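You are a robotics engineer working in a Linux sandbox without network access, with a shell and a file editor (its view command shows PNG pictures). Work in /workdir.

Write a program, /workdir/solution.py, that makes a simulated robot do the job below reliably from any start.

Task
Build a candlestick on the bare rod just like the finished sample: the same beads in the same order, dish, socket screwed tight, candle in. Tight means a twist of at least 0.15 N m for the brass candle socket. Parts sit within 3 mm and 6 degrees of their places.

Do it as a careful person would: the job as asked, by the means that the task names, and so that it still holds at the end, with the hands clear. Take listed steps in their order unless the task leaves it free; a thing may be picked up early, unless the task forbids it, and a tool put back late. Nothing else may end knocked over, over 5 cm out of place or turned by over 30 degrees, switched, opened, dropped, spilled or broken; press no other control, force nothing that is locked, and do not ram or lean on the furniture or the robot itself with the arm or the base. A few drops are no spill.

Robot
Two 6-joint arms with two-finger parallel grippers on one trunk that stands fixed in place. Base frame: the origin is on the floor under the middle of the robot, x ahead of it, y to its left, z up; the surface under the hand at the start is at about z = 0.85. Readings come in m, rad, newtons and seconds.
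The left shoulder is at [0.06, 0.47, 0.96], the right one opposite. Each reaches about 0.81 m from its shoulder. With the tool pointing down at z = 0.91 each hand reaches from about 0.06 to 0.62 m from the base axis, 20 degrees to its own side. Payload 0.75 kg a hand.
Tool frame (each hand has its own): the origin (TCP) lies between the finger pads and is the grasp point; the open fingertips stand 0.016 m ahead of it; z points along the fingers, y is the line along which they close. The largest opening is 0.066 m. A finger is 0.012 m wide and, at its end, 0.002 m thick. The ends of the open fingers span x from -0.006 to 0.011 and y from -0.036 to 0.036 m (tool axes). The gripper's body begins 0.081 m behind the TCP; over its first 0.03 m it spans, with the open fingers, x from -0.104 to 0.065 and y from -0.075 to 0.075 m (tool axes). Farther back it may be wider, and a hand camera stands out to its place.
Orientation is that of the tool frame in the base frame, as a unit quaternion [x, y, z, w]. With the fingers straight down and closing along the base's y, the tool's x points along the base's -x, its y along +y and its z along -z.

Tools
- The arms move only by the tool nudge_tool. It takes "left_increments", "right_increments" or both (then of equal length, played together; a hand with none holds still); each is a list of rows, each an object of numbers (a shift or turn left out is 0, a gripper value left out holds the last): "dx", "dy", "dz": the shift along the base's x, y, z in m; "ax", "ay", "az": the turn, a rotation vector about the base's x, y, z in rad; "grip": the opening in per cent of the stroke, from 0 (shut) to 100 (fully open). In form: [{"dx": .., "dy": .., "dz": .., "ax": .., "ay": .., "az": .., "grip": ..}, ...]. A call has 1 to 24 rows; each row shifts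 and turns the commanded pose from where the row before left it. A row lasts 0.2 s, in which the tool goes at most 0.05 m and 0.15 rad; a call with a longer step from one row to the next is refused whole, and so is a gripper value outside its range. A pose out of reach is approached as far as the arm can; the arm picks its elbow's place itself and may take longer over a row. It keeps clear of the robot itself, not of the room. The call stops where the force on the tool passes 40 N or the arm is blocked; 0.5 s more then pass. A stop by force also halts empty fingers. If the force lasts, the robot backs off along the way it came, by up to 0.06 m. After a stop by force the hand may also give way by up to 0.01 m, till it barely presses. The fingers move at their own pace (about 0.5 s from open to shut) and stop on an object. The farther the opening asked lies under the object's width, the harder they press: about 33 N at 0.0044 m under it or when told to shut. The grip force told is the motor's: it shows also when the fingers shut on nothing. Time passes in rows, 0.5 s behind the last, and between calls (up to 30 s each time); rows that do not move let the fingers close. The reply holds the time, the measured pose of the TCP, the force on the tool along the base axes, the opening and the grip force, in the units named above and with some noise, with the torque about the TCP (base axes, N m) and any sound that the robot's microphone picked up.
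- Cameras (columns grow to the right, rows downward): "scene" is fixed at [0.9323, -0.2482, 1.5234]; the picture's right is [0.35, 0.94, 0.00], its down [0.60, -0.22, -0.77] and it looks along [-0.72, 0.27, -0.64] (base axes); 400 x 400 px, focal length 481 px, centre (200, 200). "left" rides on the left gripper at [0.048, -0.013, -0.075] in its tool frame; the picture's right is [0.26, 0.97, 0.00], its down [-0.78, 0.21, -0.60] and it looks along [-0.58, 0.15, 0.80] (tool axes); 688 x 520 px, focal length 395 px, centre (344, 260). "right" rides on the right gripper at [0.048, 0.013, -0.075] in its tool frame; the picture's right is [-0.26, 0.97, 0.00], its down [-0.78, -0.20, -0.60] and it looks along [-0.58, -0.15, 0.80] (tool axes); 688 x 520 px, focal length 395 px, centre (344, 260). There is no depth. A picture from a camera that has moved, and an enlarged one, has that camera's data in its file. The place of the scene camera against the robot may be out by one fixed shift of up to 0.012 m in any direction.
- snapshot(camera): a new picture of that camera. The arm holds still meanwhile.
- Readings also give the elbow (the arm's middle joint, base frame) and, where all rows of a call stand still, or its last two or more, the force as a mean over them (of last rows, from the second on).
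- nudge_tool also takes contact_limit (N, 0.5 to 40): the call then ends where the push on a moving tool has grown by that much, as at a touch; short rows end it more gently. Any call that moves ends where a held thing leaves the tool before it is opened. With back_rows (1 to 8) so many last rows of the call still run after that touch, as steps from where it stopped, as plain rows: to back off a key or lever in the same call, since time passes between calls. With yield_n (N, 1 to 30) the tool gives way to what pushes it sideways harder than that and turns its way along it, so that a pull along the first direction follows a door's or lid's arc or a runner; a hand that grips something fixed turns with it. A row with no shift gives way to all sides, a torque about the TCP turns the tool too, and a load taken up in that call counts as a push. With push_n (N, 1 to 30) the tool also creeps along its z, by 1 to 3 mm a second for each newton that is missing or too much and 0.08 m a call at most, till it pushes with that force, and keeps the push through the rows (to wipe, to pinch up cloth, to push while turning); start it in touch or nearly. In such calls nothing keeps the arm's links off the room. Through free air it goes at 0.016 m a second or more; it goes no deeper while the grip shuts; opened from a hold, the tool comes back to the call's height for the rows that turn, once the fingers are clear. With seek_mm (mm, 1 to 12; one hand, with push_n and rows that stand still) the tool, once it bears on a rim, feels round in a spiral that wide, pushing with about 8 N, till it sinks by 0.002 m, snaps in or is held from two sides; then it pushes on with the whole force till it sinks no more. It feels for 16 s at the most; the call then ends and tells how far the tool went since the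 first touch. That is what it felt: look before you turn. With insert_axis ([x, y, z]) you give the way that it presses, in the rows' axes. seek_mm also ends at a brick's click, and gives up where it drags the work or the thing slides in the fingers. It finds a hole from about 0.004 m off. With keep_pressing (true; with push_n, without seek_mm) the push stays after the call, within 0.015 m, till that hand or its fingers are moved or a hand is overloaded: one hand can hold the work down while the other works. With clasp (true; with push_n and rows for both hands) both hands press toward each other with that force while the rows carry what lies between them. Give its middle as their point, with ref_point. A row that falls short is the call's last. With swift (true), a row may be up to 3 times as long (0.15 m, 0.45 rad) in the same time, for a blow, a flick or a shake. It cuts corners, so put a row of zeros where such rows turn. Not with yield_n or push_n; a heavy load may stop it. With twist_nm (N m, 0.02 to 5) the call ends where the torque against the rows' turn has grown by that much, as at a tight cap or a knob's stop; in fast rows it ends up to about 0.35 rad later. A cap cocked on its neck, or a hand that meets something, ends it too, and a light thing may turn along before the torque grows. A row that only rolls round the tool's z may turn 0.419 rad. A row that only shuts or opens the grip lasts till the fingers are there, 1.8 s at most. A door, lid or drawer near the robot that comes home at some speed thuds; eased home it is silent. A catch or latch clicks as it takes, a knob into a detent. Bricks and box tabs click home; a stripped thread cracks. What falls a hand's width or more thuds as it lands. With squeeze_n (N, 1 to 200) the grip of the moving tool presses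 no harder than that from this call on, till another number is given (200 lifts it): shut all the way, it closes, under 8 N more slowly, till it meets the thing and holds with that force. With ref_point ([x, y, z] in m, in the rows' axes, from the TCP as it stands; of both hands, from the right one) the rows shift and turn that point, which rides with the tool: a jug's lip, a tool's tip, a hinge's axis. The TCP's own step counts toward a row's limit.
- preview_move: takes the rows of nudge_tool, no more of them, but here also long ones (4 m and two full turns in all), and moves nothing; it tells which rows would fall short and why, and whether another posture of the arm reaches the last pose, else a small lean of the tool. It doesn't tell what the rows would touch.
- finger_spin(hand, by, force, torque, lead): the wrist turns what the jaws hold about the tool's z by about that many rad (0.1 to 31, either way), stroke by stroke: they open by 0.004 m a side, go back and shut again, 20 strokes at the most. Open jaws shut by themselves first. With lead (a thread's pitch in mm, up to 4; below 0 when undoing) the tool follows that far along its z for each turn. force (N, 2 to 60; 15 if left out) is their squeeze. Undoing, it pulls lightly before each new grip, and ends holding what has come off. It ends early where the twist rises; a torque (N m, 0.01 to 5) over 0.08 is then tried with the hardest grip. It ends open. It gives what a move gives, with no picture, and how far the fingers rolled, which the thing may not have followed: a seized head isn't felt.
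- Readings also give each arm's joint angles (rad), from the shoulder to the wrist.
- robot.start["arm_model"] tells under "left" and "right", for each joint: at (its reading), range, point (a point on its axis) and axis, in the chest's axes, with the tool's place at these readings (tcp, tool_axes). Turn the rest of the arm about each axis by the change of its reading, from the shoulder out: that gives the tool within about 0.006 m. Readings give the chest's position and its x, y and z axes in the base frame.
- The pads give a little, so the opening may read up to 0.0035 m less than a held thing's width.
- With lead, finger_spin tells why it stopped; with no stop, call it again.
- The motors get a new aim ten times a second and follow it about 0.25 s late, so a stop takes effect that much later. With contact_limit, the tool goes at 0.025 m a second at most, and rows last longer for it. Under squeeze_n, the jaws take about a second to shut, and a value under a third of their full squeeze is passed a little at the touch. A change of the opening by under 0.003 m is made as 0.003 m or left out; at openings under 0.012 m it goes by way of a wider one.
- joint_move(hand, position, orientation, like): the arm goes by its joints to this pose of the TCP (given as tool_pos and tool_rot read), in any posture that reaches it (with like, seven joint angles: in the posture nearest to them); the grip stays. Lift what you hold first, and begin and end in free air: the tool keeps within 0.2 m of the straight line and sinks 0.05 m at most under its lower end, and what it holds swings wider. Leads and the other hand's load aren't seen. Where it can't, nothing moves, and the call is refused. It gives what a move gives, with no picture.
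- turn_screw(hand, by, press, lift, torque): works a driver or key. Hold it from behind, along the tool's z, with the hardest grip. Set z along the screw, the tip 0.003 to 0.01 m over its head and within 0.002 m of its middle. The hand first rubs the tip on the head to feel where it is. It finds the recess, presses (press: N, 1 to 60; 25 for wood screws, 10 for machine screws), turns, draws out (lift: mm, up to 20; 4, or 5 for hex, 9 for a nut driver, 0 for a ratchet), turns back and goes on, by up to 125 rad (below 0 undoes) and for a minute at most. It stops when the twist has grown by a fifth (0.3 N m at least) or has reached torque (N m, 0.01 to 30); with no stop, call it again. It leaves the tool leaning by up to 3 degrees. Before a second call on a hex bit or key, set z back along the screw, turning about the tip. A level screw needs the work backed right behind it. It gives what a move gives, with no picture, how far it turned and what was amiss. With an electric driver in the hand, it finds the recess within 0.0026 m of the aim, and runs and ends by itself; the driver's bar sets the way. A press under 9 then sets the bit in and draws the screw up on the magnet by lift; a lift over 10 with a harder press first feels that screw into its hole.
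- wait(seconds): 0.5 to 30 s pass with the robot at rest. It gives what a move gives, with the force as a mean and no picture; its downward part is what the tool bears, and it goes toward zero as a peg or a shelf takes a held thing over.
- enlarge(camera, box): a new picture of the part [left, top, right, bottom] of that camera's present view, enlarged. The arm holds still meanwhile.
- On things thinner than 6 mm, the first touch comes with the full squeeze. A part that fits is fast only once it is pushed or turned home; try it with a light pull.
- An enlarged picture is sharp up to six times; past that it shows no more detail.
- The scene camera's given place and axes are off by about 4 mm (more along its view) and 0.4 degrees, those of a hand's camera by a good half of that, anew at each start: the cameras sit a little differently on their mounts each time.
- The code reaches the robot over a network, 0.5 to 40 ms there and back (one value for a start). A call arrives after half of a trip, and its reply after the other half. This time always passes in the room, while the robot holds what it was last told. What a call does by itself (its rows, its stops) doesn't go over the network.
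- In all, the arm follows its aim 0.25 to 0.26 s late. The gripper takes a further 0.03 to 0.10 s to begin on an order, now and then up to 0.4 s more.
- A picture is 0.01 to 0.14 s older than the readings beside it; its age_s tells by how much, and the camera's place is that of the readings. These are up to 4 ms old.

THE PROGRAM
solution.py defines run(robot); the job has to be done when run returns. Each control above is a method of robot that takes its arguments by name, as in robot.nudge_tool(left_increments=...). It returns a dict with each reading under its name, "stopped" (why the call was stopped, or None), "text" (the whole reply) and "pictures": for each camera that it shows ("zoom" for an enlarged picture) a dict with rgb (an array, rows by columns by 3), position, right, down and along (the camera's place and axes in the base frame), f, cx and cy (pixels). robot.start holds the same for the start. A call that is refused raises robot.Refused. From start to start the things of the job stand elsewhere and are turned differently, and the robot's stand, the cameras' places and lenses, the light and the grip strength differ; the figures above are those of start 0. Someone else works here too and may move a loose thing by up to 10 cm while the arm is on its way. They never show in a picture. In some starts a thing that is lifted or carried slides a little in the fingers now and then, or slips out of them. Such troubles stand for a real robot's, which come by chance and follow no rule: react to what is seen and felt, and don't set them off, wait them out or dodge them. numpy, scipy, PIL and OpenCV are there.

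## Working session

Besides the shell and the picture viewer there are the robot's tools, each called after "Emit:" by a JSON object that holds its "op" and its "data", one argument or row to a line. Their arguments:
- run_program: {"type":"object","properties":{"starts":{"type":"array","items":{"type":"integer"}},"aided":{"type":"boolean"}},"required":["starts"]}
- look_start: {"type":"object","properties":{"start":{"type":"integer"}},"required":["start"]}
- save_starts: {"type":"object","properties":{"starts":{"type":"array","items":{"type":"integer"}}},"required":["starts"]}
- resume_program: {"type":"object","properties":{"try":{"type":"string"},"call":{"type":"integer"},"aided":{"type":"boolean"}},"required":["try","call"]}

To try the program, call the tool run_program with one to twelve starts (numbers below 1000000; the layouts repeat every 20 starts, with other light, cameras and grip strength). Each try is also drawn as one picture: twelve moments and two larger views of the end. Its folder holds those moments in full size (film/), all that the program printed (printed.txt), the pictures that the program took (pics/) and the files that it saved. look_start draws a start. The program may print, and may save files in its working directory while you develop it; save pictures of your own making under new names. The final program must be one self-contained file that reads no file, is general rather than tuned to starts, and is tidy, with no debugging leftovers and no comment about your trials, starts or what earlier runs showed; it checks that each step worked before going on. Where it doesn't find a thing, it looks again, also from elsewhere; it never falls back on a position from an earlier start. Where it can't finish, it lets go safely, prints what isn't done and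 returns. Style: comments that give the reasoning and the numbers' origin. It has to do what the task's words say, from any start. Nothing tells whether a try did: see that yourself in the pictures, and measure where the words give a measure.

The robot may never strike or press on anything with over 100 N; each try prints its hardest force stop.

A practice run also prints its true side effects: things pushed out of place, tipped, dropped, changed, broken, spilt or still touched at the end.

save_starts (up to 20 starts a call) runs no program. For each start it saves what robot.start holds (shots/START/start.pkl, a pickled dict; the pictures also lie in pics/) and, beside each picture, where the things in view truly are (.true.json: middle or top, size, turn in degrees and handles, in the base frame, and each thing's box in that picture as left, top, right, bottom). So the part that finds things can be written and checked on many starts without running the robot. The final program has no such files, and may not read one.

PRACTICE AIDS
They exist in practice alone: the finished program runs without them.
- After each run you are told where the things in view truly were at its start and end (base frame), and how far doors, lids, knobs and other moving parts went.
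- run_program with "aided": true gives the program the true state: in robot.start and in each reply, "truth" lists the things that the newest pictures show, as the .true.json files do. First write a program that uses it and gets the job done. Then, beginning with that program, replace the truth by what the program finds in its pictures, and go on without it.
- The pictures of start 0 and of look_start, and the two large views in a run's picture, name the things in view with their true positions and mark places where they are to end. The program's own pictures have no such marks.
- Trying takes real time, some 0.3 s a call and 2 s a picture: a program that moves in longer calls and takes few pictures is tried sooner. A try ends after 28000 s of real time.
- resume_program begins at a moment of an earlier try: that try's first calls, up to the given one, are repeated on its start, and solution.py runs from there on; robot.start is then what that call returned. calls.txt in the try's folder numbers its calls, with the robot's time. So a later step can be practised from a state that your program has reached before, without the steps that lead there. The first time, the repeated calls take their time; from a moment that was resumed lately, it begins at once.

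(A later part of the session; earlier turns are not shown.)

```bash
cd /workdir && cat src/p5_room.py
```

```text
# ----------------------------------------------------------------------------------------
# The room: what stands where, and the calibration of arms and cameras against it.
# ----------------------------------------------------------------------------------------

# The heights of the rod and the sample are measured in pictures, like the parts' sizes.
FOOT_TOP = TABLE + SHAPES["foot"].height
ROD_TOP = TABLE + 0.1778
ROD_RADIUS = 0.003
STACK_TOP = TABLE + 0.164       # the beads fill the rod up to here; the rest is for dish and socket
SAMPLE_TOP = TABLE + 0.262
# The socket drops 4 mm on to the rod before its thread takes; six turns of 1 mm seat it.
SOCKET_LOOSE, SOCKET_HOME = ROD_TOP - 0.004, ROD_TOP - 0.010
CANDLE_DEPTH = 0.018            # the sample's candle stands this deep in its socket
LOOSE = BEADS + ("candle", "socket", "dish")


class Overview:
    """The fixed camera."""

    # Its errors as described: the shift against the robot (m), and the turn (rad).
    SPREAD = np.array([0.008] * 3 + [0.006] * 3)

    def __init__(self, robot):
        self.robot, self.picture = robot, robot.start["pictures"]["scene"]
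        self.white = white_of(self.picture["rgb"])
        self.read = np.array(self.picture["position"]), picture_axes(self.picture)
        self.errors, self.calibrated = np.zeros(6), False

    def camera_pose(self, t, R, errors=None):
        errors = self.errors if errors is None else errors
        return t + errors[:3], turn(errors[3:]) @ R

    def look(self):
        return View(self.robot.snapshot(camera="scene")["pictures"]["scene"], self, self.read)

    def look_at(self, points):
        box = box_around(self.picture, *self.camera_pose(*self.read), points)
        return View(self.robot.enlarge(camera="scene", box=box)["pictures"]["zoom"], self, self.read)


class Thing:
    """Something that rests on the table, as last seen."""

    def __init__(self, kind, centre, axis=UP):
        self.kind, self.shape, self.centre, self.axis = kind, SHAPES[kind], np.array(centre), axis
        # Before it is measured: it rests on the table, but the candle may stand in its block.
        self.guess = np.r_[centre[:2], self.shape.rest(axis)]
        self.doubt = [0.1, 0.1, 0.005 if kind == "candle" else 0.0001]
        self.merit = 0          # of its clearest sighting
        self.unsure = False     # it may have fallen over, and has been seen only from afar
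        self.tried = []         # the ways in which a hand has set out to take it

    def upright(self):
        return self.axis is UP

    def points(self):
        return circles(self.shape.profile, self.centre, self.axis, 16).reshape(-1, 3)

    def cylinder(self):
        points = self.points()
        radius = np.linalg.norm(points[:, :2] - self.centre[:2], axis=1).max()
        return (*self.centre[:2], radius, points[:, 2].max())


def column(x, y, radius, top, bottom=TABLE):
    """The corners of an upright cylinder."""
    return circles([(radius, bottom), (radius, top)], np.array([x, y, 0]), UP, 16).reshape(-1, 3)


def in_work_area(centres):
    """Where a hand could get at a thing: the described reach, and 0.1 m more for a tilted hand."""
    x, y = centres[..., 0], centres[..., 1]
    return (x > 0.15) & (x < 0.72) & (np.abs(y) < 0.62)


def near(centre, radius):
    return lambda centres: np.linalg.norm(centres[..., :2] - centre[:2], axis=-1) < radius


def leaning(lean):
    """Axes that lean by this angle, 30 degrees apart."""
    return [about(2, a) @ about(1, lean) @ UP for a in np.arange(12) * np.pi / 6]


def fallen_axes(shape):
    """Ways other than upright in which a part may lie after a fall."""
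    leans = [np.pi / 2] if shape.rolls else []
    leans += [1.1, 0.65] if shape is BALL else [0.9] if shape is SHAPES["socket"] else []     # 0.9: on its cone
    return [DOWN] * bool(shape.lands_on_head) + [axis for lean in leans for axis in leaning(lean)]


def shows_hollow(view, centre):
    """Whether the dish's hollow side is up: its rim is then a quarter brighter or darker than what
    lies just inside, while the marbling of its underside makes 6 %."""
    pixels = view.project(circles([(0.026, 0.0041), (0.0228, 0.0041)], centre, UP))
    rim, inside = pick(view.tone, pixels)[:, pick(view.free, pixels).min(axis=0) > 0.99, 0]
    return len(rim) < 12 or np.mean(np.abs(rim - inside) > 0.065 * (rim + inside)) > 0.25


def search(view, kind, allowed, count=3, axis=UP):
    """Fits of a part at the likeliest places, each with a merit from 0 to 1, the best first.

    With a calibrated camera the part has to rest on the table, which tests its size.
    """
    fits, shape, stands = [], SHAPES[kind], axis is UP or axis is DOWN
    lean = 0.004 if stands else 0.25 if shape is BALL else (0.01, 0.01, 0.25)
    raised = kind == "candle" and axis is UP        # it may stand in its block
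    if view.camera.calibrated:
        doubts = (0.02, 0.02, 0.005 if raised else 0.0015), lean, 0.003 if stands else 0.006
    else:
        doubts = 0.02, 0.04, 0.006
    for centre, _ in candidates(view, kind, allowed, count, axis):
        fit = fit_part(view, kind, centre, axis, *doubts)
        if stands and 0.3 < fit.support < 0.85:         # its outline may have caught on a rim beside the true one
            around = circles([(0.005, 0)], fit.centre, UP, 6)[0]
            others = [fit_part(view, kind, centre, axis, *doubts) for centre in around]
            fit = max([fit] + [other for other in others if other.support > 0.85], key=lambda fit: fit.support)
        inside, outside, _ = np.ravel(match(view, kind, fit.centre[None], fit.axis))
        colour = np.clip(1.5 * inside - 0.6 * outside * (kind not in GREY), 0, 1)
        fit.merit = fit.support * min(1, fit.seen / 0.5) * colour
        if shape is BALL or shape.lands_on_head:        # the outline hardly tells which way up it is
            fit.merit *= 0.75 + 0.25 * (shows_hollow(view, fit.centre) == (axis is UP) if kind == "dish" else fit.hole)
        # Its direction is known far better than its distance, which the table's height gives.
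        if not (view.camera.calibrated and raised):
            fit.centre = view.t + (fit.centre - view.t) * (centre[2] - view.t[2]) / (fit.centre[2] - view.t[2])
        if stands:
            fit.axis = axis
        fits.append(fit)
    return sorted(fits, key=lambda fit: -fit.merit)


def along_axis(view, image, places, heights, offsets):
    """An image's values over places on the table (places x heights), averaged over offsets to the side."""
    places = np.atleast_2d(places) * [1, 1, 0]
    side = np.cross(UP, unit((view.t - places) * [1, 1, 0]))
    return np.mean([pick(image, view.project((places + offset * side)[:, None] + heights[:, None] * UP))
                    for offset in offsets], axis=0)


def rod_likeness(view, kind, places, heights, beside):
    """How much each place looks like having a thin brass rod over it."""
    left, middle, right = (along_axis(view, view.like(kind), places, heights, (d - 0.001, d, d + 0.001))
                           for d in (-beside, 0, beside))
    return np.clip(middle - np.maximum(left, right), 0, 1).mean(axis=1)


def fit_rod(view, xy, bottom):
    """Fits the rod's bare part, from a height up; the fit's centre is the tip."""
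    length = (ROD_TOP - bottom) / MM
    shape = Shape([(3, 0), (3, length - 1.2), (1.9, length)])
    tip = np.r_[xy[:2], ROD_TOP]
    shifts = np.arange(-0.008, 0.008, 0.0003)
    places = tip + shifts[:, None] * unit(np.cross(UP, tip - view.t))
    likeness = rod_likeness(view, "rod", places, np.linspace(bottom, ROD_TOP, 20), 0.0045)
    tip = places[np.argmax(np.convolve(likeness, np.ones(7), "same") * np.exp(-(shifts / 0.012) ** 2) - np.abs(shifts))]

    def edges_at(centre, axis, reach):
        points, normals, sorts = model_edges(view, shape, centre - shape.height / 2 * axis, axis, inner=False)
        real = (centre - points) @ axis < shape.height - 0.0005     # its lower end is no edge
        return points[real], normals[real], sorts[real]

    return fit_edges(view, "rod", edges_at, tip, UP, [0.0015] * 3 + [0.006] * 3, 0.0022 * view.f / view.depth(tip))


def likely_feet(view, level, allowed):
    """Places where a grey disc lies under beads that reach up to `level`, and a bare rod above."""
    places = grid(np.arange(0.15, 0.72, 0.004), np.arange(-0.62, 0.62, 0.004), [(TABLE + FOOT_TOP) / 2])
    places = places[allowed(places)]
    heights = np.linspace(FOOT_TOP + 0.005, ROD_TOP - 0.02, 14)
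    beaded, bare = heights[heights < level], heights[heights > level + 0.01]
    coloured = np.max([view.like(kind) for kind in BEADS if kind != "black"], axis=0)
    scores = np.zeros(len(places))
    for i in np.array_split(np.arange(len(places)), 4):
        if len(beaded):
            scores[i] += along_axis(view, coloured, places[i], beaded, (-0.012, 0, 0.012)).sum(axis=1)
        if len(bare):
            scores[i] += rod_likeness(view, "far rod", places[i], bare, 0.009) * len(bare)
    best = np.argsort(-scores)[:1500]
    inside, _, contrast = match(view, "foot", places[best], blur=3)
    return peaks(places[best], scores[best] / len(heights) * inside * contrast, 0.03, 0.03, 3)


def read_beads(view, foot):
    """The beads on a candlestick from the bottom up, or None where they don't add up.

    Each colour is sought along the axis as the camera sees it. There is one loose bead of
    each colour, so the colours that show most clearly are taken till the rod is full.
    """
    slope = (view.t[2] - TABLE - 0.1) / flat(view.t - foot)
    # Seen from above, a bead's front covers the axis lower down than the bead sits.
    heights = np.arange(FOOT_TOP - 0.012 * slope, STACK_TOP - 0.028 * slope, 0.0005)
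    found = []
    for kind in BEADS:
        like = along_axis(view, view.like(kind), foot, heights, (-0.008, -0.004, 0.004, 0.008))[0]
        like = np.convolve(like, np.ones(13) / 13, "same")          # over 6 mm, half the thinnest bead
        found.append((like.max(), heights[like > 0.9 * like.max()].mean() if like.max() else 0, kind))
    order, level = [], FOOT_TOP
    for clearness, height, kind in sorted(found, reverse=True):
        if clearness > 0.2 and level < STACK_TOP - 0.004:
            order.append((height, kind))
            level += SHAPES[kind].height
    return [kind for _, kind in sorted(order)] if abs(level - STACK_TOP) < 0.004 else None


class Sighting:
    """The direction in which a camera saw a thing's middle."""

    def __init__(self, view, thing, fit):
        self.camera, self.read, self.thing = view.camera, view.read, thing
        local = (fit.centre - view.t) @ view.R
        self.bearing = local[:2] / local[2]
        # An outline gives its middle to a third of a pixel, and its model is good to 0.15 mm.
        self.doubt = np.hypot(0.3 / view.f, 0.00015 / local[2]) / (fit.support * fit.seen)


def calibrate(cameras, sightings):
    """Finds the errors of arms and cameras, and the things' places, that suit all sightings.

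    Gauss-Newton steps, in which sightings that miss count ever less: they are mistakes, or
    the thing has been moved.
    """
    things = list(dict.fromkeys(s.thing for s in sightings))
    first = np.cumsum([0] + [len(camera.errors) for camera in cameras])
    spread = np.concatenate([camera.SPREAD for camera in cameras] + [thing.doubt for thing in things])
    for width in (100, 25, 8, 3, 2, 2):
        known = np.concatenate([camera.errors for camera in cameras] + [thing.centre - thing.guess for thing in things])
        normal, pull = np.diag(spread ** -2.0), -known / spread ** 2
        for camera, column in zip(cameras, first):
            own = [s for s in sightings if s.camera is camera]
            if not own:
                continue
            read = [np.array(part) for part in zip(*(s.read for s in own))]
            centres, bearings, doubts = map(np.array, zip(*((s.thing.centre, s.bearing, [s.doubt]) for s in own)))

            def misses(change, shift):
                t, R = camera.camera_pose(*read, camera.errors + change)
                local = np.einsum("ni,nij->nj", centres + shift - t, R)
                return (local[:, :2] / local[:, 2:] - bearings) / doubts

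            miss, slopes = misses(0, 0), np.zeros((len(own), 2, len(spread)))
            for i, change in enumerate(np.eye(len(camera.errors)) * 1e-5):
                slopes[:, :, column + i] = (misses(change, 0) - miss) / 1e-5
            places = first[-1] + 3 * np.array([things.index(s.thing) for s in own])
            for i, shift in enumerate(np.eye(3) * 1e-5):
                slopes[np.arange(len(own)), :, places + i] = (misses(0, shift) - miss) / 1e-5
            weighted = slopes / (1 + np.sum(miss ** 2, axis=1) / width ** 2)[:, None, None]
            normal += weighted.reshape(-1, len(spread)).T @ slopes.reshape(-1, len(spread))
            pull -= weighted.reshape(-1, len(spread)).T @ miss.ravel()
            if width == 2: log_misses(camera, own, miss)  #DEV
        step = np.linalg.solve(normal, pull)
        for camera, change in zip(cameras, np.split(step, first[1:])):
            camera.errors = camera.errors + change
        for thing, shift in zip(things, step[first[-1]:].reshape(-1, 3)):
            thing.centre = thing.centre + shift


class Room:
    """What is known of the table, kept up to date from every picture."""

    def __init__(self, robot):
        self.arms = left, right = [Arm(robot, name) for name in HANDS]
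        left.other, right.other = right, left
        self.scene = Overview(robot)
        self.things = {}        # the loose parts on the table and the block, by kind
        self.cups = []
        self.missed = []        # what a hand came for and didn't find
        self.foot = self.sample = None
        self.built = []         # the kinds on the rod, from the bottom up
        self.socket_level = SOCKET_LOOSE    # the height of the socket's bottom on the rod
        self.steadier = None    # the arm that holds the foot down
        self.ground = None      # the outline of the places at which things were found
        self.sightings = []

    # --- what stands in the way

    def level(self):
        """The height on which the next bead comes to rest."""
        return FOOT_TOP + sum(SHAPES[kind].height for kind in self.built if kind in BEADS)

    def seat(self, kind):
        """Where the middle of the next part comes to rest."""
        bottom = {"socket": self.socket_level, "candle": self.top()[2] - CANDLE_DEPTH}.get(kind, self.level())
        return np.r_[self.foot.centre[:2], bottom + SHAPES[kind].height / 2]

    def top(self):
        """Where the next part goes on: the rod's tip, or the socket's mouth."""
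        height = self.socket_level + SHAPES["socket"].height if "socket" in self.built else ROD_TOP
        return np.r_[self.foot.centre[:2], height]

    def fit_top(self, view, guess):
        if "socket" in self.built:
            half = SHAPES["socket"].height / 2 * UP
            fit = fit_part(view, "socket", guess - half, UP, (0.004, 0.004, 0.002), 0.006, 0.005)
            fit.centre = fit.centre + half
            return fit
        return fit_rod(view, guess, max(ROD_TOP - 0.04, self.level() + 0.005))

    def candlestick(self):
        """The work so far, as cylinders."""
        if self.foot is None:
            return []
        x, y = self.foot.centre[:2]
        parts = [self.foot.cylinder(), (x, y, ROD_RADIUS, ROD_TOP), (x, y, 0.025, self.level())]
        tops = {"dish": self.level() + 0.009, "socket": ROD_TOP + 0.032, "candle": SAMPLE_TOP}
        return parts + [(x, y, SHAPES[kind].radius, top) for kind, top in tops.items() if kind in self.built]

    def the_sample(self):
        if self.sample is None:
            return []
        x, y = self.sample.centre[:2]
        return [self.sample.cylinder(), (x, y, 0.028, ROD_TOP), (x, y, 0.014, SAMPLE_TOP)]

    def obstacles(self, without=None):
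        others = [thing.cylinder() for thing in [*self.things.values(), *self.cups] if thing is not without]
        others += self.the_sample() + (skyline(self.steadier) if self.steadier else [])
        return others + ([] if without is self.foot else self.candlestick())

    def hide_arms(self, view):
        for arm in self.arms:
            for body in arm.bodies():
                view.block(body, view.f * (0.0015 if arm.calibrated else 0.006))
        view.keep()
        return view

    def hide_known(self, view, kind, centre=None):
        """Leaves free only what can be this kind: what other things show is theirs.

        Where the part's place is known, things behind it can't hide it.
        """
        view.clear()
        bodies = [thing.points() for thing in [*self.things.values(), *self.cups] if thing.kind != kind]
        bodies += [column(*cylinder) for cylinder in self.the_sample() + self.candlestick()]
        for body in bodies:
            if centre is None or flat(body.mean(axis=0) - view.t) < flat(centre - view.t):
                view.block(body)
        return view

    # --- finding things

    def overview(self):
        return self.hide_arms(self.scene.look())

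    def close_up(self, view, centre, radius, height):
        """The fixed camera's view enlarged about a place; a hand's view is near enough as it is."""
        if view.camera is not self.scene:
            view.clear()
            return view
        around = column(*centre[:2], radius + 0.022, centre[2] + 0.55 * height, centre[2] - 0.55 * height)
        return self.hide_arms(self.scene.look_at(around))

    def find_foot(self, view, level, other=None, area=in_work_area, least=0.5):
        """The foot whose beads reach up to `level`, leaving out the other foot, or None.

        A foot in plain view has a merit of over 0.5; clutter has up to 0.35.
        """
        def allowed(places):
            return area(places) & (True if other is None else ~near(other.centre, 0.09)(places))

        view.clear()
        for centre, _ in likely_feet(view, level, allowed):
            close = self.close_up(view, centre, 0.057, SHAPES["foot"].height)
            close.block(column(*centre[:2], 0.02 if level > FOOT_TOP else ROD_RADIUS, ROD_TOP, FOOT_TOP))
            fits = search(close, "foot", near(centre, 0.035), 2)
            if fits: log("  find foot", fits[0].centre * 1e3, "merit %.2f" % fits[0].merit)  #DEV
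            if fits and fits[0].merit > least:
                return Thing("foot", fits[0].centre)
        return None

    def find_part(self, view, kind, fallen=False, area=in_work_area):
        """Tries the likeliest places of a view in close-ups; tells whether the part is found."""
        def allowed(places):        # where a hand has twice found nothing, a view from afar is misled
            errors = sum(near(thing.centre, 0.03)(places) for thing in self.missed if thing.kind == kind)
            return area(places) & ((errors < 2) | (np.linalg.norm(places - view.t, axis=-1) < 0.45))

        self.things.pop(kind, None)
        shape, best, least = SHAPES[kind], None, 0.35 if view.camera is self.scene else 0.5
        axes = fallen_axes(shape) if fallen else []
        self.hide_known(view, kind)
        places = [place for axis in [UP] + axes[:7] for place in candidates(view, kind, allowed, 3, axis)]
        for centre, _ in places and peaks(*map(np.array, zip(*places)), 1.5 * shape.radius, 0, 3):
            close = self.close_up(view, centre, 0.05 if axes else 1.1 * shape.radius, shape.height)
            self.hide_known(close, kind, centre)
            for axis in [UP] + axes:
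                for fit in search(close, kind, near(centre, 0.05 if axes else 0.02), 1, axis):
                    log("  find", kind, fit.centre * 1e3, fit.axis * 100, "merit %.2f" % fit.merit)  #DEV
                    # Among so many toppled poses some suit by chance, so they have to suit better.
                    merit = fit.merit if axis is UP or axis is DOWN else 1.5 * fit.merit - 0.55
                    if merit > least and allowed(fit.centre):
                        best, least = (close, fit), merit
                if axis is UP and least > 0.85:
                    break
            if least > 0.8:
                break
        if best:
            self.record(kind, *best)
            self.things[kind].unsure = bool(axes) and view.camera is self.scene
        return bool(best)

    def find_cups(self, view):
        """The fixed camera doesn't see them all. Other things score up to 0.3 in its view, 0.65 in a hand's."""
        self.hide_known(view, "cup")
        for _ in range(6):
            for centre, score in candidates(view, "cup", lambda places: in_work_area(places) & (places[:, 0] > 0.3), 1):
                if score > (0.45 if view.camera is self.scene else 0.7):
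                    self.cups = [cup for cup in self.cups if flat(cup.centre - centre) > 0.05] + [Thing("cup", centre)]
                    view.block(self.cups[-1].points(), 2)

    def record(self, kind, view, fit):
        """Notes a sighting. A thing has been moved if it lies 3 mm and half a degree off that line of sight."""
        thing = self.things.get(kind)
        if thing and view.camera.calibrated:
            way = thing.centre - view.t
            if np.linalg.norm(np.cross(way, unit(fit.centre - view.t))) > 0.003 + 0.009 * np.linalg.norm(way):
                thing = None
        if thing is None:
            thing = self.things[kind] = Thing(kind, fit.centre, fit.axis)
        thing.merit = max(thing.merit, fit.merit)
        if not thing.upright():
            thing.centre, thing.axis = fit.centre, fit.axis
        elif fit.support > 0.6 and fit.seen > 0.55:
            self.sightings.append(Sighting(view, thing, fit))

    def survey(self):
        """Finds whatever isn't yet measured well, the things with the plainest colours first."""
        view, measured = self.overview(), {sighting.thing for sighting in self.sightings}
        self.find_cups(view)
        for kind in LOOSE:
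            if self.things.get(kind) not in measured:
                self.find_part(view, kind)
        for centre, _ in candidates(self.hide_known(view, "block"), "block", in_work_area, 1):
            self.things["block"] = Thing("block", centre)
        found = [*self.things.values(), self.foot, self.sample]
        self.ground = cv2.convexHull(np.float32([thing.centre[:2] for thing in found]))

    def follow_foot(self, view, foot, level, other):
        """A candlestick's foot: the same, unless the view shows that it has been moved."""
        view.clear()
        view.block(column(*foot.centre[:2], 0.025, ROD_TOP, FOOT_TOP))
        fit = fit_part(view, "foot", foot.centre, UP, (0.004, 0.004, 0.001), 0.002, 0.006)
        if fit.support < 0.85 or flat(fit.centre - foot.centre) > 0.002: log("  stands seen %.2f sup %.2f" % (fit.seen, fit.support), (fit.centre - foot.centre) * 1e3)  #DEV
        if fit.seen < 0.3 or (fit.support > 0.75 and flat(fit.centre - foot.centre) < 0.003):
            return foot
        # It goes 0.1 m at most, and there a hand may hide part of it.
        found = self.find_foot(view, level, other, near(foot.centre, 0.13), least=0.3)
        return found if found and flat(found.centre - foot.centre) > 0.003 else foot

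    def check(self):
        """Finds anew what has left its place; returns how far the farthest thing has gone."""
        view, before = self.overview(), (self.sample, self.foot)
        self.sample = self.follow_foot(view, self.sample, STACK_TOP, self.foot)
        self.foot = self.follow_foot(view, self.foot, self.level(), self.sample)
        moves = [flat(now.centre - then.centre) for now, then in zip((self.sample, self.foot), before)]
        for kind, thing in list(self.things.items()):
            if kind in LOOSE:
                self.hide_known(view, kind, thing.centre)
                fit = fit_part(view, kind, thing.centre, thing.axis, 0.001, 0.002, 0.005)
                inside = match(view, kind, thing.centre[None], thing.axis)[0][0]
                if inside < 0.35 and fit.seen > 0.3: log("  check", kind, "seen %.2f sup %.2f inside %.2f" % (fit.seen, fit.support, inside), (fit.centre - thing.centre) * 1e3)  #DEV
                if fit.seen > 0.6 and inside < 0.35 and fit.support < 0.9:      # a whole outline needs no colour
                    found = self.find_part(view, kind, fallen=not thing.upright())
                    moves.append(flat(self.things[kind].centre - thing.centre) if found else np.inf)
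                    if moves[-1] < 0.004:       # it only shows badly
                        self.things[kind] = thing
        return max(moves)

    def shows_seated(self, view, kind):
        """Whether a view shows this part in its place on the candlestick."""
        shape, seat = SHAPES[kind], self.seat(kind)
        view = self.close_up(view, seat, shape.radius, shape.height)
        fit = fit_part(view, kind, seat, UP, 0.003, 0.02, 0.004)
        inside, miss = match(view, kind, fit.centre[None], fit.axis)[0][0], fit.centre - seat
        log("   seated sup %.2f seen %.2f inside %.2f" % (fit.support, fit.seen, inside), miss * 1e3, "lean %.3f" % angle(fit.axis, UP))  #DEV
        return fit.seen > 0.5 and fit.support > 0.5 and inside > 0.35 and abs(miss[2]) < 0.003 and flat(miss) < 0.006

    # --- looking with the hands

    def observe(self, view, kinds):
        """Looks for known things in a hand's view, and improves the calibration by them.

        An arm that isn't calibrated yet may see them 60 mm off their places.
        """
        fits, rough = {}, not view.camera.calibrated
        for kind in kinds:
            thing = self.things.get(kind)
            if thing and view.shows(thing.centre, -60 * rough):
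                if not rough:
                    self.hide_known(view, kind, thing.centre)
                for fit in search(view, kind, near(thing.centre, 0.06 if rough else 0.015), 1, thing.axis):
                    whole = not rough and min(fit.support, fit.seen) > 0.8      # glare can wash its colour out
                    if fit.merit > (0.25 if whole else 0.55):
                        self.record(kind, view, fit)
                        fits[kind] = fit
        calibrate([*self.arms, self.scene], self.sightings)
        for arm in self.arms:
            arm.set_read(*arm.read)
        view.t, view.R = view.camera.camera_pose(*view.read)
        return fits
```

```bash
cd /workdir && sed -n 300,620p src/p6_job.py
```

```text
        stages = [moved(poses, back=back) for back in (0, 0.015, 0.03, 0.05)] + [moved(poses, up=0.04)]
        return self.best_pose(arm, stages, hand_points(jaw_width(shape)), self.room.obstacles(without=thing), 0.006)

    def at_rod(self, arm, kind, grip):
        """The merit and the pose from which an arm can put a part on the candlestick."""
        room, shape = self.room, SHAPES[kind]
        if not -0.1 < grip < 1.7:
            return -np.inf, None
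        poses = holding(shape, room.top() + shape.height / 2 * UP, arm.heading(room.top()) + SWINGS, grip)
        low = moved(poses, up=-self.depth_for(kind, grip))
        stages = [moved(poses, up=hover_gap(shape, grip) + 0.005), low, moved(low, away=0.05)]
        return self.best_pose(arm, stages, hand_points(jaw_width(shape)), room.obstacles(without=room.foot), 0.01)

    def depth_for(self, kind, grip):
        """How far below the top the hand takes a part: to its seat, or till the rod nears the palm."""
        shape = SHAPES[kind]
        seat = self.room.top()[2] - self.room.seat(kind)[2] + shape.height / 2
        # A level hand has the rod beside its palm, but its camera hangs toward the table.
        palm = (BODY - 0.012) / np.cos(grip) if grip < 0.9 else 0.05
        return min(seat, palm + hold_offset(shape, grip)[1] + shape.height / 2)

    def takes(self, thing, relay=False):
        """The ways to take a thing off the table; one that has failed on it counts less, and twice not at all."""
        grips = GRIPS + (STEEP_GRIPS * relay if thing.upright() else TOPPLED_GRIPS)
        grips = TURNING_GRIPS if thing.axis is DOWN else grips
        shapes = [thing.shape] + DISH_BY_WALL * (relay and thing.kind == "dish" and thing.upright())
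        for way in itertools.product(self.arms, grips, shapes):
            (merit, pose), (_, grip, shape), failed = self.at_table(thing, *way), way, thing.tried.count(way)
            if merit > -np.inf and failed < 2:
                yield Take(merit - abs(grip - GRIPS[0]) - 0.5 * (abs(shape.side) + failed), pose, *way)

    def free_places(self, kind, lean=0.0, lift=0.0):
        """Where a part could be let go: between the places at which things have stood, central ones first."""
        shape = SHAPES[kind]
        places = grid(np.arange(0.2, 0.6, 0.025), np.arange(-0.4, 0.4, 0.025), [TABLE + 0.005])
        places = places[[cv2.pointPolygonTest(self.room.ground, tuple(place[:2]), True) > 0.005 for place in places]]
        gaps = gap_to(places[:, None], self.room.obstacles(without=self.room.things.get(kind)))
        gaps -= np.hypot(*shape.profile.T).max() if lean else shape.radius
        places = places[gaps > np.clip(np.percentile(gaps, 94), 0.008, 0.025)]      # 25 mm unless the table is crowded
        return [Thing(kind, np.r_[x, y, shape.rest(axis) + lift], axis)
                for x, y, _ in sorted(places, key=lambda place: abs(place[1]) + 0.5 * place[0])
                for axis in (leaning(lean)[::2] if lean else [UP])]

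    def relay(self, kind, at_rod):
        """Puts a part where an arm that reaches the candlestick can take it; a bead is stood up as well."""
        thing = self.room.things.pop(kind)
        takes, options = list(self.takes(thing, relay=True)), []
        for place in self.free_places(kind, 0 if thing.upright() or kind in BEADS else np.pi / 2) if takes else []:
            first = best_of(takes, lambda *way: self.at_table(place, *way)[0])
            second = first and best_of(self.takes(place), at_rod)
            options += [(first.merit + second.merit, place, first)] if second else []
            if len(options) == 12:
                break
        if not options:         # it may be something else that looks like it, so the search goes on elsewhere
            self.room.missed += [thing, thing]
            raise Setback("no hand can bring the %s to the rod" % name_of(kind))
        self.room.things[kind] = thing
        _, place, take = max(options, key=lambda option: option[0])
        log("relay", kind, place.centre * 1e3, take.grip, take.shape.side)  #DEV
        self.pick_up(thing, take)
        self.set_down(take.arm, place, self.at_table(place, *take[2:])[1])
        self.locate(kind, loose=True)       # it may have rocked or rolled

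    def turn_over(self, thing):
        """Sets a part that is upside down upright, or on its side if it is one that rolls."""
        take = best_of(self.takes(thing), lambda _, grip, __: -4 * grip)    # 0.1 rad more make it drop 8 mm farther
        if take is None:
            self.room.missed.append(self.room.things.pop(thing.kind))
            raise Setback("no hand can turn the %s over" % name_of(thing.kind))
        self.pick_up(thing, take)
        self.put_away(take.arm)
        self.locate(thing.kind, loose=True)

    # --- picking up and setting down

    def reach_to(self, arm, pose, near):
        """Moves straight to a pose, and makes sure that nothing has held the hand back."""
        arm.straight(*place_and_axes(pose), step=0.008)
        arm.settle(*place_and_axes(pose), near=near, height=near)
        if np.linalg.norm(arm.p - pose[:3]) > near + 0.003:
            raise Setback("something is in the hand's way")

    def pick_up(self, thing, take):
        kind, (_, planned, arm, grip, shape) = thing.kind, take
        thing.tried.append((arm, grip, shape))
        self.go(arm, moved(planned, back=0.05))
        view = arm.look()
        fits = self.room.observe(view, LOOSE)
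        log("pick", kind, arm.name, "yaw %.2f tilt %.2f" % tuple(planned[3:]), thing.centre * 1e3, kind in fits and ((fits[kind].centre - thing.centre) * 1e3, round(fits[kind].merit, 2)), len(fits), "miss", np.median(MISS[arm.name]).round(2))  #DEV
        # If the hand has missed it here before, and yet it has been seen here clearly, that has to do.
        vouched = thing.merit > 0.85 and any(flat(other.centre - thing.centre) < 0.005 for other in self.room.missed)
        if kind not in fits and not vouched:
            self.room.missed.append(self.room.things.pop(kind))
        if thing.unsure and not vouched and (kind not in fits or fits[kind].merit < 0.8):
            self.room.find_part(view, kind, fallen=True, area=near(thing.centre, 0.1))
        if self.room.things.get(kind) is not thing:
            raise Setback("it isn't where it was")
        if self.room.check() > 0.008 or self.room.things.get(kind) is not thing:
            raise Setback("things have been moved")
        arm.grip(jaw_width(shape))
        goal = min(grasps(arm, thing, grip, shape), key=lambda pose: np.abs(pose - planned)[3:].sum())
        for back, near in ((0.03, 0.002), (0.006, 0.0015), (0, 0.001)):
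            self.reach_to(arm, moved(goal, back=back), near)
        arm.grip(0, squeeze_n=15)
        arm.rest()
        log("   width %.1f" % (arm.width * 1e3), "of %.1f" % (shape.width * 1e3), (arm.p - goal[:3]) * 1e3)  #DEV
        del self.room.things[kind]
        if not holds(arm, shape):
            raise Setback("the fingers missed it")
        x, _, z = arm.R.T @ (thing.centre - arm.p)      # the closing fingers have drawn it to their middle
        arm.load = Thing(kind, (x, -shape.aside, z), tool_axes(0, grip).T @ UP)
        arm.load.shape = shape
        arm.straight(arm.p + 0.04 * UP, step=0.01)

    def fetch(self, kind):
        """Takes a part from the table; returns the arm that holds it."""
        at_rod = functools.cache(lambda arm, grip, _: self.at_rod(arm, kind, grip)[0])
        for _ in range(3):
            thing = self.room.things[kind]
            take = best_of(self.takes(thing), at_rod)
            if take and (thing.upright() or kind not in BEADS):     # a toppled bead hides its hole
                self.pick_up(thing, take)
                return take.arm
            if thing.axis is DOWN:
                self.turn_over(thing)
            else:
                self.relay(kind, at_rod)
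        raise Setback("it is out of reach")

    def set_down(self, arm, place, pose):
        self.go(arm, moved(pose, up=0.04))
        if place.kind in ("candle", "socket"):  # tall parts have to come down straight
            with contextlib.suppress(Setback):
                self.see_load(arm)
        axis = place.axis * np.sign(place.axis @ arm.R @ arm.load.axis)
        for gap in (0.015, 0.004):
            self.carry(arm, place.centre + gap * UP, axis, near=0.002)
        arm.sink(arm.p[2] - self.carrying(arm, place.centre, axis)[0][2] + 0.001)
        x, y, _ = arm.p + arm.R @ arm.load.centre
        self.room.things[place.kind] = Thing(place.kind, (x, y, place.centre[2]), place.axis)
        self.let_go(arm, back=0.05)

    def put_away(self, arm):
        """Sets the load down wherever there is most room for it, from as low as the gripper's body allows."""
        load, grip = arm.load, arm.grip_tilt()
        if load.shape.rolls:
            lean = 0 if -0.5 < grip < 0.85 else np.pi / 2
        elif grip > 2:          # it can't be turned all the way, but tips upright from 7 degrees past its edge
            lean = np.arctan2(load.shape.radius, load.shape.height / 2) - 0.12
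        else:                   # the table rights a flat part that has swung in the fingers
            lean, grip = 0, np.clip(grip, -0.3, 0.8)
            load.axis = tool_axes(0, grip).T @ UP
        for lift in np.arange(0, 0.06, 0.004):
            places = self.free_places(load.kind, lean, lift)
            options = [(*self.at_table(place, arm, grip, load.shape), place) for place in places]
            merit, pose, place = max(options, key=lambda option: option[0], default=(-np.inf, None, None))
            if merit > -np.inf:
                log("put away", load.kind, place.centre * 1e3, "lean %.2f lift %.3f" % (lean, lift), pose[3:], "merit %.2f" % merit)  #DEV
                return self.set_down(arm, place, pose)
        raise Setback("there is no room to put it down")

    def let_go(self, arm, **retreat):
        arm.grip(jaw_width(arm.load.shape))
        arm.load = None
        arm.straight(*place_and_axes(moved(arm.pose(), **retreat)), step=0.01)

    # --- putting on the rod

    def fit_load(self, arm, view, shift=0.006, lean=0.12):
        """The held part's pose in a view. The fingers hide none of it from their own camera."""
        if view.camera is arm:
            view.free[:] = 1
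        return fit_part(view, arm.load.kind, arm.p + arm.R @ arm.load.centre, arm.R @ arm.load.axis, shift, lean, shift)

    def see_load(self, arm):
        """Measures how the part sits in the fingers; returns the view and the fit."""
        view = arm.look()
        if not holds(arm, arm.load.shape):
            raise Setback("it has slipped out")
        fit = self.fit_load(arm, view)
        if fit.support < 0.7:       # it may have slid or swung farther, but a wide search also suits by chance
            wide = self.fit_load(arm, view, 0.015, 0.4)
            fit = wide if wide.support > fit.support + 0.2 else fit
        log("   load sup %.2f" % fit.support, (arm.R.T @ (fit.centre - arm.p) - arm.load.centre) * 1e3, "lean %.3f" % angle(arm.R.T @ fit.axis, arm.load.axis))  #DEV
        if fit.support < 0.5:
            raise Setback("it can't be made out in the fingers")
        arm.load.centre, arm.load.axis = arm.R.T @ (fit.centre - arm.p), arm.R.T @ fit.axis
        return view, fit

    def aim(self, arm):
        """Measures the held part against the candlestick's top; returns where that is for this arm, or None.

        Each camera sees both, so its own errors drop out; one supplies the depth that the other lacks.
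        """
        room, load = self.room, arm.load
        view, part = self.see_load(arm)
        view.block(arm.p + load.points() @ arm.R.T, 3)
        pairs = [(part, room.fit_top(view, room.top()))]
        top = pairs[0][1].centre if pairs[0][1].support > 0.55 else room.top()
        both = np.vstack([column(*top[:2], 0.03, part.centre[2] + 0.03, FOOT_TOP), arm.p + load.points() @ arm.R.T])
        view = room.hide_arms(room.scene.look_at(both))
        part = self.fit_load(arm, view, 0.002, 0.03)
        view.block(arm.p + load.points() @ arm.R.T, 3)
        pairs.append((part, room.fit_top(view, top)))
        for a, b in pairs: log("   part sup %.2f seen %.2f" % (a.support, a.seen), "top sup %.2f seen %.2f" % (b.support, b.seen), (b.centre - room.top()) * 1e3, np.sqrt(np.diag(b.doubt))[:3] * 1e3, "d", (a.centre - b.centre) * 1e3)  #DEV
        held = pairs[0][0].centre
        pairs = [(a, b) for a, b in pairs if min(a.support, b.support) > 0.55 and b.seen > 0.25]
        if not any(b.seen > 0.33 for _, b in pairs):
            return None
        # Where it was last seen counts too, as good to 2 mm: the candle hides the socket from the hand.
        top = held - fuse([a.centre - b.centre for a, b in pairs] + [held - room.top()],
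                          [(a.doubt + b.doubt)[:3, :3] for a, b in pairs] + [0.002 ** 2 * np.eye(3)])
        log("   top", (top - room.top()) * 1e3)  #DEV
        room.foot.centre[:2] = top[:2]
        return top

    def check_foot(self):
        room = self.room
        foot = room.follow_foot(room.overview(), room.foot, room.level(), room.sample)
        if flat(foot.centre - room.foot.centre) > 0.008:
            raise Lost("the candlestick has been moved")

    def sight(self, arm, over):
        """Aims with the load's middle at `over`, or farther back and aside where hand and load hide the top.

        From there the top lies well inside the hand's picture, and clear of the widest load.
        """
        for aside in ((0, 0), (-0.04, 0.035), (-0.04, -0.035)):
            here, place = arm.pose(), over + about(2, arm.pose()[3]) @ np.r_[aside, 0]
            if any(aside):
                self.check_foot()
                way = between([here, np.r_[self.carrying(arm, place)[0], here[3:]]], 0.012)
                gaps = clearance(arm, way, cloud_of(arm), self.room.obstacles(without=self.room.foot))
                log("   aside", aside, "gap %.3f reach %.3f" % (gaps.min(), reach_margin(arm, way).min()))  #DEV
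                if min(gaps.min(), reach_margin(arm, way).min()) < 0.008:
                    continue
            self.carry(arm, place, near=0.003)
            top = self.aim(arm)
            if top is not None:
                return top
        raise Lost("the candlestick isn't where it was")

    def carrying(self, arm, centre, axis=UP):
        """The tool's pose at which its load has this middle and axis."""
        R = turn(np.cross(arm.R @ arm.load.axis, axis)) @ arm.R
        return centre - R @ arm.load.centre, R

    def carry(self, arm, centre, axis=UP, near=None):
        """Brings the load's middle straight to a place; returns how far it stays above."""
        p, R = self.carrying(arm, centre, axis)
        arm.straight(p, R, step=0.004)
        if near:
            arm.settle(p, R, near=near, height=near)
        if not holds(arm, arm.load.shape):
            raise Setback("it has slipped out")
        return arm.p[2] - p[2]

    def enter(self, arm, touching, depth):
        """Lowers the load from just over the place at which it touches; tells whether it goes in.

        The joints stick and slip by a millimetre or two. A part that comes down beside its
        hole rests there lightly, and drops in as it is slid toward the middle.
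        """
        for gap in (0.016, 0.007):
            self.carry(arm, touching + gap * UP)
        p, R = self.carrying(arm, touching)
        arm.line_up(p, R)
        log("   lined up", (arm.p - p) * 1e3)  #DEV
        for step in range(6):
            if step % 2:
                arm.adjust((p - arm.p) * [1, 1, 0], np.zeros(3), upright=0.1, shoulder=False)
            else:
                arm.sink(np.clip(arm.p[2] - p[2], 0, 0.02) + (0.005 if step == 0 else 0.003))
            log("   enter", step, (arm.p - p) * 1e3)  #DEV
            if arm.p[2] < p[2] - depth:
                return True
        return False

    def lower(self, arm, touching, last):
        """Takes a load that has gone in down to the depth `last`, or till it sticks."""
        for depth in np.linspace(0.005, last, int((last - 0.005) / 0.018) + 2)[1:]:
            lag = self.carry(arm, touching - depth * UP)
            log("   depth %.0f lag %.1f" % (depth * 1e3, lag * 1e3), arm.force)  #DEV
            if lag > 0.008:
                break

    def confirm_on(self, arm, touching, depth):
        """Looks whether the load is that deep: caught on the top, it slides or swings in the fingers instead."""
        fit = self.see_load(arm)[1]
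        log("   on sup %.2f" % fit.support, (fit.centre - touching) * 1e3, "lean %.3f" % angle(fit.axis, UP))  #DEV
        if fit.centre[2] > touching[2] - depth or flat(fit.centre - touching) > 0.012 or angle(fit.axis, UP) > 0.3:
            raise Setback("it hasn't gone on")

    def mount(self, arm):
        """Puts the load on the rod, or into the socket, and lets go."""
        room, shape, kind, grip = self.room, arm.load.shape, arm.load.kind, arm.grip_tilt()
        half, gap = shape.height / 2 * UP, hover_gap(shape, grip) * UP
        merit, pose = self.at_rod(arm, kind, grip)
        if merit == -np.inf or shape.side:
            self.put_away(arm)
            raise Setback("it can't be put on with this grip")
        self.go(arm, pose)
        # If two tries fail, the cameras err: it feels about, first along their line of sight.
        for aside in ((0, 0), (0, 0), (1, 0), (-1, 0), (0, 1), (0, -1)):
            touching = self.sight(arm, room.top() + half + gap) + half + about(2, pose[3]) @ np.r_[aside, 0] * 0.0025
            if self.enter(arm, touching, 0.0025 if kind == "socket" else 0.003):
                break
        else:
            raise Setback("it doesn't go on")
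        self.check_foot()       # it would have sunk just as well if the candlestick had been taken from under it
        if kind == "socket":
            self.start_thread(arm, touching)
        else:
            self.lower(arm, touching, self.depth_for(kind, grip) - 0.002)
            self.confirm_on(arm, touching, 0.005)
        if kind == "candle":
            arm.sink(0.004)
            arm.press(7)
            log("   candle", (arm.p + arm.R @ arm.load.centre - touching) * 1e3, arm.force)  #DEV
            arm.press(0)
        self.let_go(arm, away=0.05)
```

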